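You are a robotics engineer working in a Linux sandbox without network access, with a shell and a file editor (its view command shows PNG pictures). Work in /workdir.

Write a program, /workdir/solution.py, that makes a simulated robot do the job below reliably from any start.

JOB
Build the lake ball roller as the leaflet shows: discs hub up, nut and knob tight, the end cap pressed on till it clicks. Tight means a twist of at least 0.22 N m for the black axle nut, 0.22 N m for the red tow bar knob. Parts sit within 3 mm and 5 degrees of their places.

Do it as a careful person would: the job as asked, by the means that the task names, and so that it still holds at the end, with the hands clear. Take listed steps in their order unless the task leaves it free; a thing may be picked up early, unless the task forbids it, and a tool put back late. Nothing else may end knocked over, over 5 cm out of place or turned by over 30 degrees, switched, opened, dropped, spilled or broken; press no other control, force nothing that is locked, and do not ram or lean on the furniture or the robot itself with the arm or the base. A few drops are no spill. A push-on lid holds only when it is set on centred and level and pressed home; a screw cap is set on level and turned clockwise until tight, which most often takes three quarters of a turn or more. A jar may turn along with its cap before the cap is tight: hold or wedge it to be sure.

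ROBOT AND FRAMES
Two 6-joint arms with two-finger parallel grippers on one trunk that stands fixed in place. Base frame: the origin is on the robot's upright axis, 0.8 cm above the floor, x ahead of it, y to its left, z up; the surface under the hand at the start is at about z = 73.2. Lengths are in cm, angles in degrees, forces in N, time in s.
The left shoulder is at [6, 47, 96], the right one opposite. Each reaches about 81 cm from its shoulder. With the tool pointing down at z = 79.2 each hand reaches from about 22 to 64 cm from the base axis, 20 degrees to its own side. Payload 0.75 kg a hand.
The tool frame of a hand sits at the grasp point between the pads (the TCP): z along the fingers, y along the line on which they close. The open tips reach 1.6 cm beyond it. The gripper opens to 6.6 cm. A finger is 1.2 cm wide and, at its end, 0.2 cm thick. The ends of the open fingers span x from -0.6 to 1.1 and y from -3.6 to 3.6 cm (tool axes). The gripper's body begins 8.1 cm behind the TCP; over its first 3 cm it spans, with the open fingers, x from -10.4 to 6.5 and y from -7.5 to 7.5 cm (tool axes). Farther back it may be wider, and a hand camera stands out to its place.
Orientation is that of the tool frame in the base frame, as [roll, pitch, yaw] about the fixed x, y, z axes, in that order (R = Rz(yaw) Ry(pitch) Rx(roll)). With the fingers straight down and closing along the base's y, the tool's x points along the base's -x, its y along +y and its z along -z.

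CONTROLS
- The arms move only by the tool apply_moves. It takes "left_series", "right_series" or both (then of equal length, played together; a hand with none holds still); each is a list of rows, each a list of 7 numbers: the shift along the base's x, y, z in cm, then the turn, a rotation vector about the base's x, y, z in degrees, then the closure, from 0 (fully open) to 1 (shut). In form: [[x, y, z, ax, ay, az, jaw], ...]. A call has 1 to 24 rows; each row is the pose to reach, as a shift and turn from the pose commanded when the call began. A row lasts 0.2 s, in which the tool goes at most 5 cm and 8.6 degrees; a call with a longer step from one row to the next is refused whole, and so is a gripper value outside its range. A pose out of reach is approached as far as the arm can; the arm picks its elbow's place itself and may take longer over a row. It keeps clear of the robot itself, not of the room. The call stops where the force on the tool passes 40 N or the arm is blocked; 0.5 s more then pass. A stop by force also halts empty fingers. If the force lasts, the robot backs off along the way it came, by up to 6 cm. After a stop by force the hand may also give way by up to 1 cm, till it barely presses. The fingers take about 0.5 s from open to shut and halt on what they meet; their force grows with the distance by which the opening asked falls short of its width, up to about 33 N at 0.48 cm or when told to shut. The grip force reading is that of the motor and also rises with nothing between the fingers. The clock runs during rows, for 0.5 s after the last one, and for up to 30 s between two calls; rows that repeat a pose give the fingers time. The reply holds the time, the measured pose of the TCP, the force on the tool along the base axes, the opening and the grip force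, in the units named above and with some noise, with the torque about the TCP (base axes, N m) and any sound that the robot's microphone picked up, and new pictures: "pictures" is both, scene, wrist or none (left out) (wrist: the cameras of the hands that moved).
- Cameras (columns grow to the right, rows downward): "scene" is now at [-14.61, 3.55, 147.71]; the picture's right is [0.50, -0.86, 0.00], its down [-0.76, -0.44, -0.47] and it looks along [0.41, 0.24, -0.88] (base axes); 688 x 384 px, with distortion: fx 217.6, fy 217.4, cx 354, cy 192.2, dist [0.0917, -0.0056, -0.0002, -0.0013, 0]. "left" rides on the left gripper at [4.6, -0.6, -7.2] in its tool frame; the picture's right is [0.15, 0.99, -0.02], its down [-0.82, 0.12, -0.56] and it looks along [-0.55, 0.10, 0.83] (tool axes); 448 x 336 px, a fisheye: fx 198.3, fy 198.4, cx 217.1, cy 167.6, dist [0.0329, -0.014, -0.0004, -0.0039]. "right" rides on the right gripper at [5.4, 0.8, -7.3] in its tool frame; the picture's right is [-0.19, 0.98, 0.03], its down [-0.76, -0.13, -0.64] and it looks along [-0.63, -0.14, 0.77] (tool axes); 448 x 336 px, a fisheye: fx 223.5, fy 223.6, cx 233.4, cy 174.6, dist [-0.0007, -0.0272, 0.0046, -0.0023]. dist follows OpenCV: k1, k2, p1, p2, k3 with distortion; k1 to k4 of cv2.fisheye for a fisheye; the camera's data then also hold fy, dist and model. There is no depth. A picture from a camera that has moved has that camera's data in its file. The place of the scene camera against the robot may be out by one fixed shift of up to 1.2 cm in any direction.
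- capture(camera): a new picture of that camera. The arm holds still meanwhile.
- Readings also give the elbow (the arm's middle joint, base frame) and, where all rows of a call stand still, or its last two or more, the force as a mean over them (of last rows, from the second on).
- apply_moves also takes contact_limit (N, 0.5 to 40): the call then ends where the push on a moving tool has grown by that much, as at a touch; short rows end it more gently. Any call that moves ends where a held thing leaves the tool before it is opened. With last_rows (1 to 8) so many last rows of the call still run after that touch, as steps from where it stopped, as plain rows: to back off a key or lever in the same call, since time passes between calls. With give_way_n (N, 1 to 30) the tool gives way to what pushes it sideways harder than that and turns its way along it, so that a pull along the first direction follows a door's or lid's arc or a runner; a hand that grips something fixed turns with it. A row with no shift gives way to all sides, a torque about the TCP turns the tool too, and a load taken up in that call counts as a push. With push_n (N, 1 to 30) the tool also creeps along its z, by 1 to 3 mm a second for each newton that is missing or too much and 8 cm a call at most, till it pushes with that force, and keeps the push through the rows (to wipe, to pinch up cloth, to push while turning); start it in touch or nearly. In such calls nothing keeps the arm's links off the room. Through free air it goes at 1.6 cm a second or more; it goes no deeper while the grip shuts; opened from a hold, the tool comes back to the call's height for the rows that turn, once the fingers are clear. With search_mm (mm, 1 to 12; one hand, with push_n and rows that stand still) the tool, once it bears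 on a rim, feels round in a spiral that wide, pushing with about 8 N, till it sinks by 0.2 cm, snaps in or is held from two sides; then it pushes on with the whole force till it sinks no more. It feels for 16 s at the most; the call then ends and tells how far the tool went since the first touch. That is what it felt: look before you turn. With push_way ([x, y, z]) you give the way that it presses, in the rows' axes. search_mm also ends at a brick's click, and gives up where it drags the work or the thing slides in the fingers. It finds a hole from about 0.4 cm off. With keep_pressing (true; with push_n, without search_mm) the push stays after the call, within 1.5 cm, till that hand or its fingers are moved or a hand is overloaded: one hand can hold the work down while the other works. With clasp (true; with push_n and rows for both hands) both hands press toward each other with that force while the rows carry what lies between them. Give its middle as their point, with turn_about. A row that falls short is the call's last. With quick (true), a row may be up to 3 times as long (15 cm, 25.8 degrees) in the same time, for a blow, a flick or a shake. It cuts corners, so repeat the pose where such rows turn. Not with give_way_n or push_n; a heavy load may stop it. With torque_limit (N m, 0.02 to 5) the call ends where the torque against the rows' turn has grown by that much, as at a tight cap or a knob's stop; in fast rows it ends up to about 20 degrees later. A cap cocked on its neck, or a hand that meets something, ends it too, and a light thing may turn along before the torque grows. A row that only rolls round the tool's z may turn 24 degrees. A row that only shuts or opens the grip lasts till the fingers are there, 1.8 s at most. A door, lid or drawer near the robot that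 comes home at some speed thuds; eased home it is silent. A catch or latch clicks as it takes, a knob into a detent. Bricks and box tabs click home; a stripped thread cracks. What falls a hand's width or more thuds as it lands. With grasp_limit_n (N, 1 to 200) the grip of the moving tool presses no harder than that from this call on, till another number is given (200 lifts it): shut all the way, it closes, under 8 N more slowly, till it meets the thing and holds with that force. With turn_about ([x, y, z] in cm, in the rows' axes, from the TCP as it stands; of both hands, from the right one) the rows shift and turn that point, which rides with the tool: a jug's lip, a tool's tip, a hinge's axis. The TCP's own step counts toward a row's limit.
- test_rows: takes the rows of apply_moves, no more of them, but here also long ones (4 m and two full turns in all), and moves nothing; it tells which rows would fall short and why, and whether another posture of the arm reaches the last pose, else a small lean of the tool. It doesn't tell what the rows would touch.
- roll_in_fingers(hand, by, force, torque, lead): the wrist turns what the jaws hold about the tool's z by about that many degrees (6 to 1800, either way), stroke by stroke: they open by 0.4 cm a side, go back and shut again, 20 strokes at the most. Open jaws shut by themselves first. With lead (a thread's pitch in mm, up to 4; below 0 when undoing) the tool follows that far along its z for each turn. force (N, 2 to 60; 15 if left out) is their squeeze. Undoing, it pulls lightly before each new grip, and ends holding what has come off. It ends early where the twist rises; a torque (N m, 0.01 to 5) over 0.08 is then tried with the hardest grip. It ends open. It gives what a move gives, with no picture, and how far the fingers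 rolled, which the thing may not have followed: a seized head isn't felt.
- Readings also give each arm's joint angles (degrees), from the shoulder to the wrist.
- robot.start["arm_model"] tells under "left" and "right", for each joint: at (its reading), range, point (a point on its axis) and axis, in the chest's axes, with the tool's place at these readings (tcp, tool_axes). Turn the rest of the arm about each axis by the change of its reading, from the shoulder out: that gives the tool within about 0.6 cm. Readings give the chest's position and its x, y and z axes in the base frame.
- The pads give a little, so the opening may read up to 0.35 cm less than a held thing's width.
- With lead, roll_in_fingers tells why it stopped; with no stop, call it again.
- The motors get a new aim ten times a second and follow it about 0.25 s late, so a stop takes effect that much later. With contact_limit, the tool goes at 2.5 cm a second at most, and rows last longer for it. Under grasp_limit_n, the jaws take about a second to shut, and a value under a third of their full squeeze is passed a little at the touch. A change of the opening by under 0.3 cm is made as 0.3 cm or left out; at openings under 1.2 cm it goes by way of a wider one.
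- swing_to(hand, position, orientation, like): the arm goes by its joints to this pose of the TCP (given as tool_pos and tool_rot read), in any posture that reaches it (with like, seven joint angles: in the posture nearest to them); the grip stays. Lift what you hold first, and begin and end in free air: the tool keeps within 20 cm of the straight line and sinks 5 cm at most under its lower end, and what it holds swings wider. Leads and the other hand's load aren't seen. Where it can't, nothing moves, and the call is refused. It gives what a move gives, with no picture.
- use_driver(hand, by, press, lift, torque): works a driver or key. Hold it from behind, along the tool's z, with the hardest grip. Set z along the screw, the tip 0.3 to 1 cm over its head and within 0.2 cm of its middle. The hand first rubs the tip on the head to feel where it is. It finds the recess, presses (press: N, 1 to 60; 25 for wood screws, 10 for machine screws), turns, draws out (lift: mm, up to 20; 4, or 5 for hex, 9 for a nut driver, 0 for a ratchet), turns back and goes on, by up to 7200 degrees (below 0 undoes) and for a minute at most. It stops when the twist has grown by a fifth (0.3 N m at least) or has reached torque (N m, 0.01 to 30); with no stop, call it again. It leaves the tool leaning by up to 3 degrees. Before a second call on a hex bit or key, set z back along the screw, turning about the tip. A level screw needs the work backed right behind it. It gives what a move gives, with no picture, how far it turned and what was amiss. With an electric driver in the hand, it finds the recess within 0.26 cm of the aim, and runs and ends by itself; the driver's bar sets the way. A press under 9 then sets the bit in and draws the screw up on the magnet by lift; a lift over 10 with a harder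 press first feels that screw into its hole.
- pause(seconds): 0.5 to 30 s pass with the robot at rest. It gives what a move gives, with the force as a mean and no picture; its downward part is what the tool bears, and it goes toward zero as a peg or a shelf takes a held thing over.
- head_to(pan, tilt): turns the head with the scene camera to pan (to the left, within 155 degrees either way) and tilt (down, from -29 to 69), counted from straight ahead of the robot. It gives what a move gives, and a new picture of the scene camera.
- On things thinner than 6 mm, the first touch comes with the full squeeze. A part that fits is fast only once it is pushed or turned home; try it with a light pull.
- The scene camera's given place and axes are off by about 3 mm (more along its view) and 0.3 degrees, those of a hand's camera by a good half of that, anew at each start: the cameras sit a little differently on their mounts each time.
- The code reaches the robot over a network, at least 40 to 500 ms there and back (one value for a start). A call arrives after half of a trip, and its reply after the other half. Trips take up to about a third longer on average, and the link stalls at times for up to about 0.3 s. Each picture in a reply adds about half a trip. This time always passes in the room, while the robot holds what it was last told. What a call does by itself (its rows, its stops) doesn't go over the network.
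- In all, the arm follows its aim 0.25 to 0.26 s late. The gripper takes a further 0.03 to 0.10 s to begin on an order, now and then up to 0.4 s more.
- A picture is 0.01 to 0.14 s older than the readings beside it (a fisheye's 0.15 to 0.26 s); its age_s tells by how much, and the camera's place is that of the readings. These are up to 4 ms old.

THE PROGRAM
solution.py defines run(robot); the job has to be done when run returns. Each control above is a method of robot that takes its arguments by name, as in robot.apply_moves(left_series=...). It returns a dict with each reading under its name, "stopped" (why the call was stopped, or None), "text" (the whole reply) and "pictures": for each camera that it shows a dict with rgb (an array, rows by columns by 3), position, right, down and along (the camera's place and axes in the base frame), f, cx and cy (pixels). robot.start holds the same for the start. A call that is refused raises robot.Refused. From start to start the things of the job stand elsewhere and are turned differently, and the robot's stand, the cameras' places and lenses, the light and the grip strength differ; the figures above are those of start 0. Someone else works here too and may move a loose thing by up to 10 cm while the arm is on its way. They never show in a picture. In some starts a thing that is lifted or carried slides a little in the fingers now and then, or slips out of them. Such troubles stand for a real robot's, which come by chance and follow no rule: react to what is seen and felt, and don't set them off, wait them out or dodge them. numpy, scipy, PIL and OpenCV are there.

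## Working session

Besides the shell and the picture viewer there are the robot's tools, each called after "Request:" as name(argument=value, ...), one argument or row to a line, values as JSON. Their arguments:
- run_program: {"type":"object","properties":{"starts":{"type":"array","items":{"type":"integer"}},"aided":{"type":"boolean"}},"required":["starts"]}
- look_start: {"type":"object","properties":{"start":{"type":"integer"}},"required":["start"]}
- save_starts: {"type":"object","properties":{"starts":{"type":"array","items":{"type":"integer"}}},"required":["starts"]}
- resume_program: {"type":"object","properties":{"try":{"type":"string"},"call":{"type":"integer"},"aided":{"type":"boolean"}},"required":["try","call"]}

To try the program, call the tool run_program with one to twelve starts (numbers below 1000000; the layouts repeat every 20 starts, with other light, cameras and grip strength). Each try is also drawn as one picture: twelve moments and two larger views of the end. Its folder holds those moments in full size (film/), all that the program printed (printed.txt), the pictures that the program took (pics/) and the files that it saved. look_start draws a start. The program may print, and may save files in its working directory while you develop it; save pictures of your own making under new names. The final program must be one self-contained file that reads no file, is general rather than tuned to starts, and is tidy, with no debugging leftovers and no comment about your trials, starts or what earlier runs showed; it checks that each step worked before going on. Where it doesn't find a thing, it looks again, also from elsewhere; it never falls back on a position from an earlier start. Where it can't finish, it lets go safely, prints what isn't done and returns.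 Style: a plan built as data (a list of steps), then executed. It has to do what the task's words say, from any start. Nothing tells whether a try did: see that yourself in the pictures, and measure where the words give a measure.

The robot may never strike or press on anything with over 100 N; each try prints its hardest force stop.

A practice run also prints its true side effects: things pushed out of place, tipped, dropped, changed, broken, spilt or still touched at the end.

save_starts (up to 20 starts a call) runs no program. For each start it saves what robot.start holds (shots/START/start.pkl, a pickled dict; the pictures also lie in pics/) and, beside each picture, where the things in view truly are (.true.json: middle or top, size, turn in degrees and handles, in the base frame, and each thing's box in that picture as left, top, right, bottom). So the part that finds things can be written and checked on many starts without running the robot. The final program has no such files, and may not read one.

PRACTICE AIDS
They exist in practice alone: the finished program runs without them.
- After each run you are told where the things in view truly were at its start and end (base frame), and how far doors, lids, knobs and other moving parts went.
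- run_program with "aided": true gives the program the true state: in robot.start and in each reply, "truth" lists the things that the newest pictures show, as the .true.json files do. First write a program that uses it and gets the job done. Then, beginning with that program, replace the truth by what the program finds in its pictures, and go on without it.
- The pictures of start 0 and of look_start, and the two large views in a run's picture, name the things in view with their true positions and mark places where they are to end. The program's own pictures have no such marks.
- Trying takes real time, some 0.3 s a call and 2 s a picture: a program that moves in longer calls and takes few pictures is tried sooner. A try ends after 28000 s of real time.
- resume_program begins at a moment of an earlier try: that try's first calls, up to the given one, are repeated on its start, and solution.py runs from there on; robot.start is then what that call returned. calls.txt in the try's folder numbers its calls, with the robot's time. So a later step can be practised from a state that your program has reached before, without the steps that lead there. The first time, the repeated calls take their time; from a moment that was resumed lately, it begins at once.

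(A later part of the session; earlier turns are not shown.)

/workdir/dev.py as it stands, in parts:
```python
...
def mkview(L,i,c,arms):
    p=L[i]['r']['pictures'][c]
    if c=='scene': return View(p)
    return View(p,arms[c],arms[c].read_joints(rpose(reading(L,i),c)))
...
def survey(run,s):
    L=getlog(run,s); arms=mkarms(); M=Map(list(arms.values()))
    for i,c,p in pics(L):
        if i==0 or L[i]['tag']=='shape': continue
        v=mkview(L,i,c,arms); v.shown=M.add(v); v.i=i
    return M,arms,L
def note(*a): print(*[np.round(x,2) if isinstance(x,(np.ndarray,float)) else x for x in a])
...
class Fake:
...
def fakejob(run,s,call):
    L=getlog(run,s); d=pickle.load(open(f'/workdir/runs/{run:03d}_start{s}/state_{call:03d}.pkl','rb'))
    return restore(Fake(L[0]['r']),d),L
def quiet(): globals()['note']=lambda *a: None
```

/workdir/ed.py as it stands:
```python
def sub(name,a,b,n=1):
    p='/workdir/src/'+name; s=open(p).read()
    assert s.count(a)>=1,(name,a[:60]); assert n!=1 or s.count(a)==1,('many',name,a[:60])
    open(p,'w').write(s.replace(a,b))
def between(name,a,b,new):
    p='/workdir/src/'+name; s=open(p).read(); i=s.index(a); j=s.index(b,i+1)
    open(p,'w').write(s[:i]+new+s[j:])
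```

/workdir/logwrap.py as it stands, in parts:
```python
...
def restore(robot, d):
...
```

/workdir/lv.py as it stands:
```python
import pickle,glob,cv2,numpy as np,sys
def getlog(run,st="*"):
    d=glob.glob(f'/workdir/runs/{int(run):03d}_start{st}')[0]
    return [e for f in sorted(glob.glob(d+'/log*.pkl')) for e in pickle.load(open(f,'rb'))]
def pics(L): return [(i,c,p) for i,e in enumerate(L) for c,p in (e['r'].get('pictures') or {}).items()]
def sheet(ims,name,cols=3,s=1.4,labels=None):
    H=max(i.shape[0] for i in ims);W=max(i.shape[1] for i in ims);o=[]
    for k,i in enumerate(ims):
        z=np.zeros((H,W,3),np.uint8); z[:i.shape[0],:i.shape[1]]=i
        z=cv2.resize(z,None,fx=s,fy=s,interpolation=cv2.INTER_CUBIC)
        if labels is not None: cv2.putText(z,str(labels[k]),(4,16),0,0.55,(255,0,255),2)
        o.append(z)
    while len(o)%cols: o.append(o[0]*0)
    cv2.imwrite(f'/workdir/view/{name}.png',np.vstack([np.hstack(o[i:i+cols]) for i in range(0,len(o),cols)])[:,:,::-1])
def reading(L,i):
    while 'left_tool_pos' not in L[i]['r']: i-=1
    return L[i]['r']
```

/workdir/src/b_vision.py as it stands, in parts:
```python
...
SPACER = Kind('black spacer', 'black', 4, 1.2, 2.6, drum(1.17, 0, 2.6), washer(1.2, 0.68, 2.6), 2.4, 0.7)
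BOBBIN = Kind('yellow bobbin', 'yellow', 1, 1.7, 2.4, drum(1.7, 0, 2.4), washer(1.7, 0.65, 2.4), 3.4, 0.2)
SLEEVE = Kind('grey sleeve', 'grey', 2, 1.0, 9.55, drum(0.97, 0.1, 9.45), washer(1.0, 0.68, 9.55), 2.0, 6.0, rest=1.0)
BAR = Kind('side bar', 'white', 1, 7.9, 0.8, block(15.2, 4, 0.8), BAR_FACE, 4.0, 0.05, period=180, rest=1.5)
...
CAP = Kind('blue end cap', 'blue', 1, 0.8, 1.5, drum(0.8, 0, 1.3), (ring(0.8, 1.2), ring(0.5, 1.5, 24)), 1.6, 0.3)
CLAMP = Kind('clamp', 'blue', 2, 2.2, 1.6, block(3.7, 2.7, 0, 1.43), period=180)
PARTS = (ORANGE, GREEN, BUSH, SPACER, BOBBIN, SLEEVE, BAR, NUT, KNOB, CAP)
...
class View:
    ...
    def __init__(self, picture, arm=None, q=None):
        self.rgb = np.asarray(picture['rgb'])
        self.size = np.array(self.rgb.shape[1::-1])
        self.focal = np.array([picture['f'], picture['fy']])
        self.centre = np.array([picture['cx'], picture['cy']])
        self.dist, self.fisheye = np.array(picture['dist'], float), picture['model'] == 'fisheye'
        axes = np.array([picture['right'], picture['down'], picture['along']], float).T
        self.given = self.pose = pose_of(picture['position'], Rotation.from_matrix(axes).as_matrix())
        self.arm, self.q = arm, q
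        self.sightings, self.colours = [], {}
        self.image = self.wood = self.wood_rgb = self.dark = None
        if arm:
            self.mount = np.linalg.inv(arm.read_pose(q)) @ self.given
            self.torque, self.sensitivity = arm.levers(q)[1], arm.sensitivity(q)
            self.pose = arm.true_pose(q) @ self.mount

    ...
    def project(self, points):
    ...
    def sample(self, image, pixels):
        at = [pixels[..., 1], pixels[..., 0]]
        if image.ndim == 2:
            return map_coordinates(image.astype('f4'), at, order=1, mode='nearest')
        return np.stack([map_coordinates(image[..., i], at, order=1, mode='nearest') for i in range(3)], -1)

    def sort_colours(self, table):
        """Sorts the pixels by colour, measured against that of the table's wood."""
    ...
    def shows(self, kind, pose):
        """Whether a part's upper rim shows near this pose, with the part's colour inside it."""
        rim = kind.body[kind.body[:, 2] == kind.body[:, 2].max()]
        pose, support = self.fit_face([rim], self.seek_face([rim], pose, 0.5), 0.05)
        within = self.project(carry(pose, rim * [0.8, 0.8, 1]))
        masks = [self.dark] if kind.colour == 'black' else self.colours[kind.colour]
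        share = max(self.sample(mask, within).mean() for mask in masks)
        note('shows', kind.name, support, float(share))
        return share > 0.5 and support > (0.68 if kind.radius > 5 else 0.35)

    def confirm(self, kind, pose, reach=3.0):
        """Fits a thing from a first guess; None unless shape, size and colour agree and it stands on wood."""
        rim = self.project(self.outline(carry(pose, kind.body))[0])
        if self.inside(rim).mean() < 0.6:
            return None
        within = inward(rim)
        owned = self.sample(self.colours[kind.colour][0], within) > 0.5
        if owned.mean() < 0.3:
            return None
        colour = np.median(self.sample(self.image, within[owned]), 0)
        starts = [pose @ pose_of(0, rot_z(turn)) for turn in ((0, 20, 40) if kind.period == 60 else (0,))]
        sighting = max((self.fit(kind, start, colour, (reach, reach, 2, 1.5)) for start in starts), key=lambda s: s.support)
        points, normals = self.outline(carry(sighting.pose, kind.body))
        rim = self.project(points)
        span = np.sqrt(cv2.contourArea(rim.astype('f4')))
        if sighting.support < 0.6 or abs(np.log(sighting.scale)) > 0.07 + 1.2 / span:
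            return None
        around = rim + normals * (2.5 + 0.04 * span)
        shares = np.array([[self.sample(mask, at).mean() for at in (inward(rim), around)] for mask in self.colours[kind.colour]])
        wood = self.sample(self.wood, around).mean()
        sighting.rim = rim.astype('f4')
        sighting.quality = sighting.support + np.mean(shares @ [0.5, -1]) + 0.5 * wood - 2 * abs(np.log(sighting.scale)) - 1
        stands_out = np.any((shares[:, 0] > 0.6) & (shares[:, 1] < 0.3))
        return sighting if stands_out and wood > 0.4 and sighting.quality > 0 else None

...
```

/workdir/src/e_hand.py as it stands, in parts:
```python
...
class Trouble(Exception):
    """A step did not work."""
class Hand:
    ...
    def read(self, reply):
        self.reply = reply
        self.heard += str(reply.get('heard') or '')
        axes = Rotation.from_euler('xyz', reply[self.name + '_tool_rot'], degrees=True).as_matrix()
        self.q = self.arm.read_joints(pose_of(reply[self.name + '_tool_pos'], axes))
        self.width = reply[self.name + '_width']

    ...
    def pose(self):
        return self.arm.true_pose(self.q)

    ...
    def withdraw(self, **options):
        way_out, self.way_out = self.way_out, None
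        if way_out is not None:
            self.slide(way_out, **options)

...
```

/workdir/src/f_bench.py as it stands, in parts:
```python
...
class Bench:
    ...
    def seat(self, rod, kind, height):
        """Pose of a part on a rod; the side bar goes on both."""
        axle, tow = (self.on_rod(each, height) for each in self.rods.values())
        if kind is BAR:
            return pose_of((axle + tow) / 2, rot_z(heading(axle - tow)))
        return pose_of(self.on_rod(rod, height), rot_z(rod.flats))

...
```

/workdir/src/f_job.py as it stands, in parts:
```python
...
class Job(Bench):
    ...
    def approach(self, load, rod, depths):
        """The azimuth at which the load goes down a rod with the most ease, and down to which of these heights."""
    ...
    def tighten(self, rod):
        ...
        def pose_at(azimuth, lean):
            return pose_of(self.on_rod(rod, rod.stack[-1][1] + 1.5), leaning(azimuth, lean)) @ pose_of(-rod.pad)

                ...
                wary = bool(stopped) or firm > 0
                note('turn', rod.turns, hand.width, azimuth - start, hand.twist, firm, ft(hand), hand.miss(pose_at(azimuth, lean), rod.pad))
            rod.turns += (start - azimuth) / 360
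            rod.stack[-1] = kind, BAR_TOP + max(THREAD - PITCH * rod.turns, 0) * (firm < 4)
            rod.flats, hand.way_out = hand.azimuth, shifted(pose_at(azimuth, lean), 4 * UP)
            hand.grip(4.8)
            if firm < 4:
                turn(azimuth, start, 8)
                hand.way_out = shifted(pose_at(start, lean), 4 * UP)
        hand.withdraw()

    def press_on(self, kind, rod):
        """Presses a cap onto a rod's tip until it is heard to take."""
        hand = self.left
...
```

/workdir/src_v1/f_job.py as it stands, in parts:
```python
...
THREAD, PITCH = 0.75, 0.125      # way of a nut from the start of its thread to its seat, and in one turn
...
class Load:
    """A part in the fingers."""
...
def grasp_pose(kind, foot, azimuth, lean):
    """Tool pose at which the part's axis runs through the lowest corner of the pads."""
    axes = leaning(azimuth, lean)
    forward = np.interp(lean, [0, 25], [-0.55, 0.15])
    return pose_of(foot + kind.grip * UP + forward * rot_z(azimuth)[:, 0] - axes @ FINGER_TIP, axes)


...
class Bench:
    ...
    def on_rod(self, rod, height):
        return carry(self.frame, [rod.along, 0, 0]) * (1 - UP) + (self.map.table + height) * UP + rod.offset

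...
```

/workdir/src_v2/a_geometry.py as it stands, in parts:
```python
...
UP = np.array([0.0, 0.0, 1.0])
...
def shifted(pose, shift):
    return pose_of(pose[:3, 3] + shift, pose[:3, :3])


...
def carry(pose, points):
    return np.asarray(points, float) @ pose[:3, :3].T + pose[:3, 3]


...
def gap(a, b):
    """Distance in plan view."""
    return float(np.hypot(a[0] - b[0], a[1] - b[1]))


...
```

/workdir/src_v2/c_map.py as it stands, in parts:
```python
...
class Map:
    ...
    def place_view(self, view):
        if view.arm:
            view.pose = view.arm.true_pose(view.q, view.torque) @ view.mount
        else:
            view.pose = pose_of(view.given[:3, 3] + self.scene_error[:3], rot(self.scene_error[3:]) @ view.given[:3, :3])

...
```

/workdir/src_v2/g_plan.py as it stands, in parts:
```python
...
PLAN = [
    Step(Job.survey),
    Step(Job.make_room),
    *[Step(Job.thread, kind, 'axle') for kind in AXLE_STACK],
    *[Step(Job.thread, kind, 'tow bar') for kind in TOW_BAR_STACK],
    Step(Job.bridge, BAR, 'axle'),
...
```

```bash
cd /workdir && grep -H 'shows' runs/02[23]_start*/notes.txt | awk '$NF<0.56' | sed 's/runs.0//;s/_start/ /;s/.notes.txt:/ /' | awk '{k=$1" "$2" "$6} c[k]++<1' | tee /tmp/low.txt; cat > tmp_a.py <<'E'
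from dev import *
ims=[];lab=[]
for l in open('/tmp/low.txt'):
    w=l.split(); run,s,c=map(int,w[:3]); cp=max(x for x in (int(f[-7:-4]) for f in glob.glob(f'runs/{run:03d}_start{s}/state_*')) if x<c)
    job,L=fakejob(run,s,cp); kind=[k for k in PARTS if w[5] in k.name and w[4] in k.name][0]; rod=job.rods['tow bar' if kind in(SLEEVE,BOBBIN) else 'axle']
    v=mkview(L,c,'left',{'left':job.left.arm}); v.sort_colours(job.map.table); seat=job.seat(rod,kind,rod.level); v.shows(kind,seat)
    u=np.int32(v.project(carry(seat,kind.height*UP))); sl=np.s_[max(u[1]-45,0):u[1]+45,u[0]-45:u[0]+45]
    m=v.dark if kind is SPACER else v.colours[kind.colour][0]
    ims.append(np.vstack([v.rgb[sl],np.dstack([m[sl]]*3).astype('u1')*255])); lab.append(f'{s} {c}')
sheet(ims,'a',6,2.5,lab)
E
rm -f view/a.png; python3 tmp_a.py
```

```text
22 51 78 shows black spacer 0.83 0.53
22 54 121 shows black spacer 0.92 0.46
22 58 195 shows black spacer 0.92 0.43
23 45 111 shows black spacer 0.72 0.53
23 61 99 shows black spacer 0.89 0.34
23 67 82 shows black spacer 0.61 0.52
23 69 124 shows black spacer 0.83 0.45
23 70 85 shows black spacer 0.92 0.54
shows black spacer 0.86 0.52
shows black spacer 0.92 0.46
shows black spacer 0.92 0.78
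shows black spacer 0.72 0.53
shows black spacer 0.89 0.34
shows black spacer 0.69 0.51
shows black spacer 0.83 0.46
shows black spacer 0.92 0.54
```

View /workdir/view/a.png

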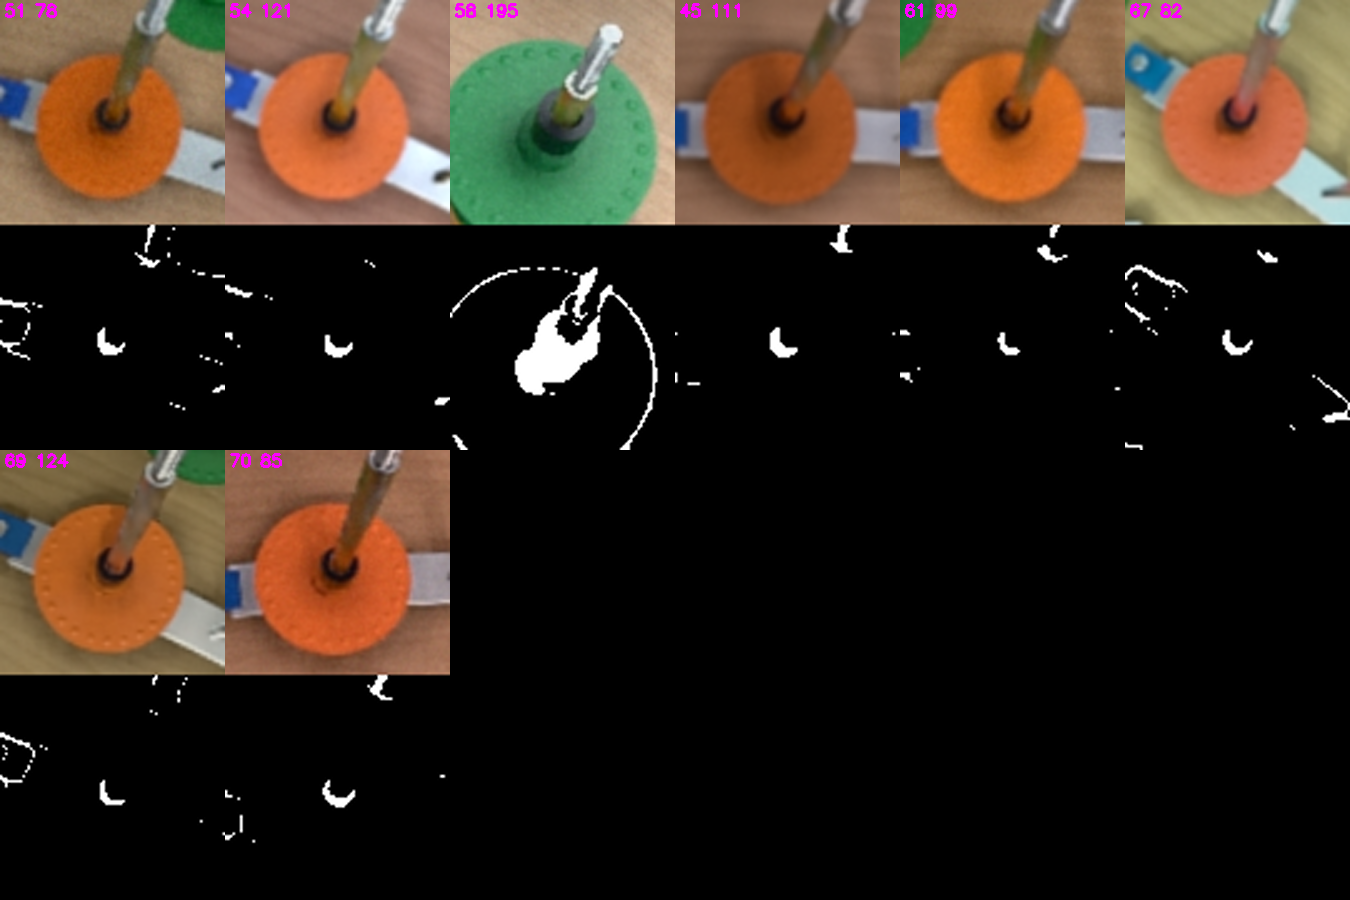

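```bash
cd /workdir && python3 - <<'E'
from ed import *
import re
s=open('src/b_vision.py').read(); s=re.sub(r"        self.dark = .*\n","",s).replace("self.wood_rgb = self.dark = None","self.wood_rgb = None"); open('src/b_vision.py','w').write(s)
between('b_vision.py',"        within = self.project(carry(pose, rim * [0.8","    def confirm(",'''        within, around = (carry(pose, rim * [size, size, 1]) for size in (0.8, 2.2))
        near = self.project(within[(within - pose[:3, 3]) @ ((self.eye - pose[:3, 3]) * (1 - UP)) > 0])
        bright = self.image.max(2)
        dark = bright < 0.72 * np.median(self.sample(bright, self.project(around)))
        share = max(self.sample(mask, near).mean() for mask in ([dark] if kind.colour == 'black' else self.colours[kind.colour]))
        note('shows', kind.name, support, float(share))
        return share > 0.5 and support > (0.65 if kind.radius > 5 else 0.35)

''')
sub('f_job.py','''                hand.way_out = shifted(pose_at(start, lean), 4 * UP)
        hand.withdraw()
''','''                hand.way_out = shifted(pose_at(start, lean), 4 * UP)
        hand.withdraw()
        if rod.turns * PITCH < THREAD - 0.3:
            raise Trouble(f'the {kind.name} has seized before it is down')
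''')
E
python3 t_check.py 22 23 | grep -v disc; cat >> dev.py <<'E'
def layouts():
    out={}
    for run in (22,23):
        for d in sorted(glob.glob(f'/workdir/runs/{run:03d}_start*')):
            s=int(d.split('start')[1]); out[s%20]=(run,s,int(sorted(glob.glob(d+'/state_*'))[1][-7:-4]))
    return dict(sorted(out.items()))
def lightjob(run,s,call):
    L=pickle.load(open(f'/workdir/runs/{run:03d}_start{s}/log00.pkl','rb')); job=restore(Fake(L[0]['r']),pickle.load(open(f'/workdir/runs/{run:03d}_start{s}/state_{call:03d}.pkl','rb')))
    i=[i for i,c,p in pics(L) if c=='scene'][1]; v=mkview(L,i,'scene',None); job.map.place_view(v); v.sort_colours(job.map.table)
    job.look_round=lambda *a: v; job.survey(); return job
E
cat > t_app.py <<'E'
import dev
from dev import *
quiet()
for n,a in layouts().items():
    job=lightjob(*a); out=[]; last=[]
    for t in job.map.things: t.there=t.kind is CLAMP
    dev.note=lambda *a: last.append(a[1])
    for k,st in enumerate(PLAN[2:-1]):
        rod=job.rods[st.rod]; kind=st.kind
        depths=np.minimum(np.maximum(rod.top-kind.grip-np.array([4.5,5.5,6.5,7.5]),rod.level),max(21,rod.level)) if k<14 else [{BAR:22.5,CAP:25.7}.get(kind,24)]
        c=[]
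        for lean in (35,43.5)+(52,60)*(kind is SLEEVE):
            load=Load(kind,np.linalg.inv(grasp_pose(kind,np.zeros(3),0,lean)),kind.span)
            try: job.approach(load,rod,depths); c.append(f'{last[-1][0]:.0f}')
            except Trouble: c.append('X')
            if c[0]!='X' and float(c[0])<70: break
        if len(c)>1: out.append(f'{k}{kind.name.split()[-1]} '+'/'.join(c))
        rod.stack.append((kind,rod.level if k<14 else depths[0]))
    print(n,[round(gap(job.on_rod(r,0),(6,47))) for r in job.rods.values()],'; '.join(out),flush=True)
E
OMP_NUM_THREADS=1 python3 t_app.py
```

```text
NOT black spacer 93 support [0.81 0.83 0.83 0.89] share [1. 1. 1. 1.]
NOT blue end cap 15 support [0.61 0.64 0.67 0.72] share [0.55 0.57 0.62 0.72]
NOT grey sleeve 19 support [0.64 0.64 0.67 0.69] share [0.49 0.49 0.51 0.61]
NOT white bush 21 support [0.67 0.67 0.69 0.69] share [0. 0. 1. 1.]
NOT yellow bobbin 19 support [0.5  0.53 0.58 0.61] share [0.   0.01 0.07 1.  ]
black axle nut 14 support [0.65 0.65 0.69 0.74] share [0.95 0.96 1.   1.  ]
black spacer 90 support [0.56 0.58 0.58 0.61] share [1. 1. 1. 1.]
blue end cap 15 support [0.81 0.86 0.92 0.92] share [1. 1. 1. 1.]
grey sleeve 38 support [0.42 0.47 0.53 0.53] share [0.08 0.75 0.84 0.92]
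red tow bar knob 15 support [0.65 0.68 0.69 0.72] share [1. 1. 1. 1.]
side bar 18 support [0.73 0.77 0.77 0.78] share [0.73 0.77 0.77 0.78]
white bush 44 support [0.58 0.61 0.61 0.64] share [1. 1. 1. 1.]
yellow bobbin 19 support [0.53 0.58 0.64 0.64] share [0.68 0.81 1.   1.  ]
0 [52, 55] 
1 [44, 51] 12bobbin 74/72
2 [43, 49] 
3 [46, 49] 
4 [59, 62] 11sleeve X/60/54/33; 12bobbin 86/84; 13sleeve X/43/35/33; 14bar X/X
5 [55, 62] 11sleeve 1492/75/70/72; 12bobbin 75/80; 13sleeve 1475/58/52/52
6 [39, 44] 
7 [43, 45] 
8 [44, 49] 
9 [44, 48] 
10 [46, 53] 12bobbin 76/80
11 [44, 48] 
12 [44, 50] 
13 [40, 44] 
14 [42, 46] 
15 [45, 47] 
16 [46, 49] 
17 [39, 41] 
18 [48, 51] 
19 [54, 60] 12bobbin 72/82
```

```bash
cd /workdir && wc -l src/*.py && cat build.sh
```

```text
  161 src/a_geometry.py
  373 src/b_vision.py
  177 src/c_map.py
  139 src/d_plan.py
  205 src/e_hand.py
  437 src/f_bench.py
  309 src/f_job.py
   33 src/g_plan.py
 1834 total
cat /workdir/src/[a-g]_*.py /workdir/logwrap.py > /workdir/solution.py
```

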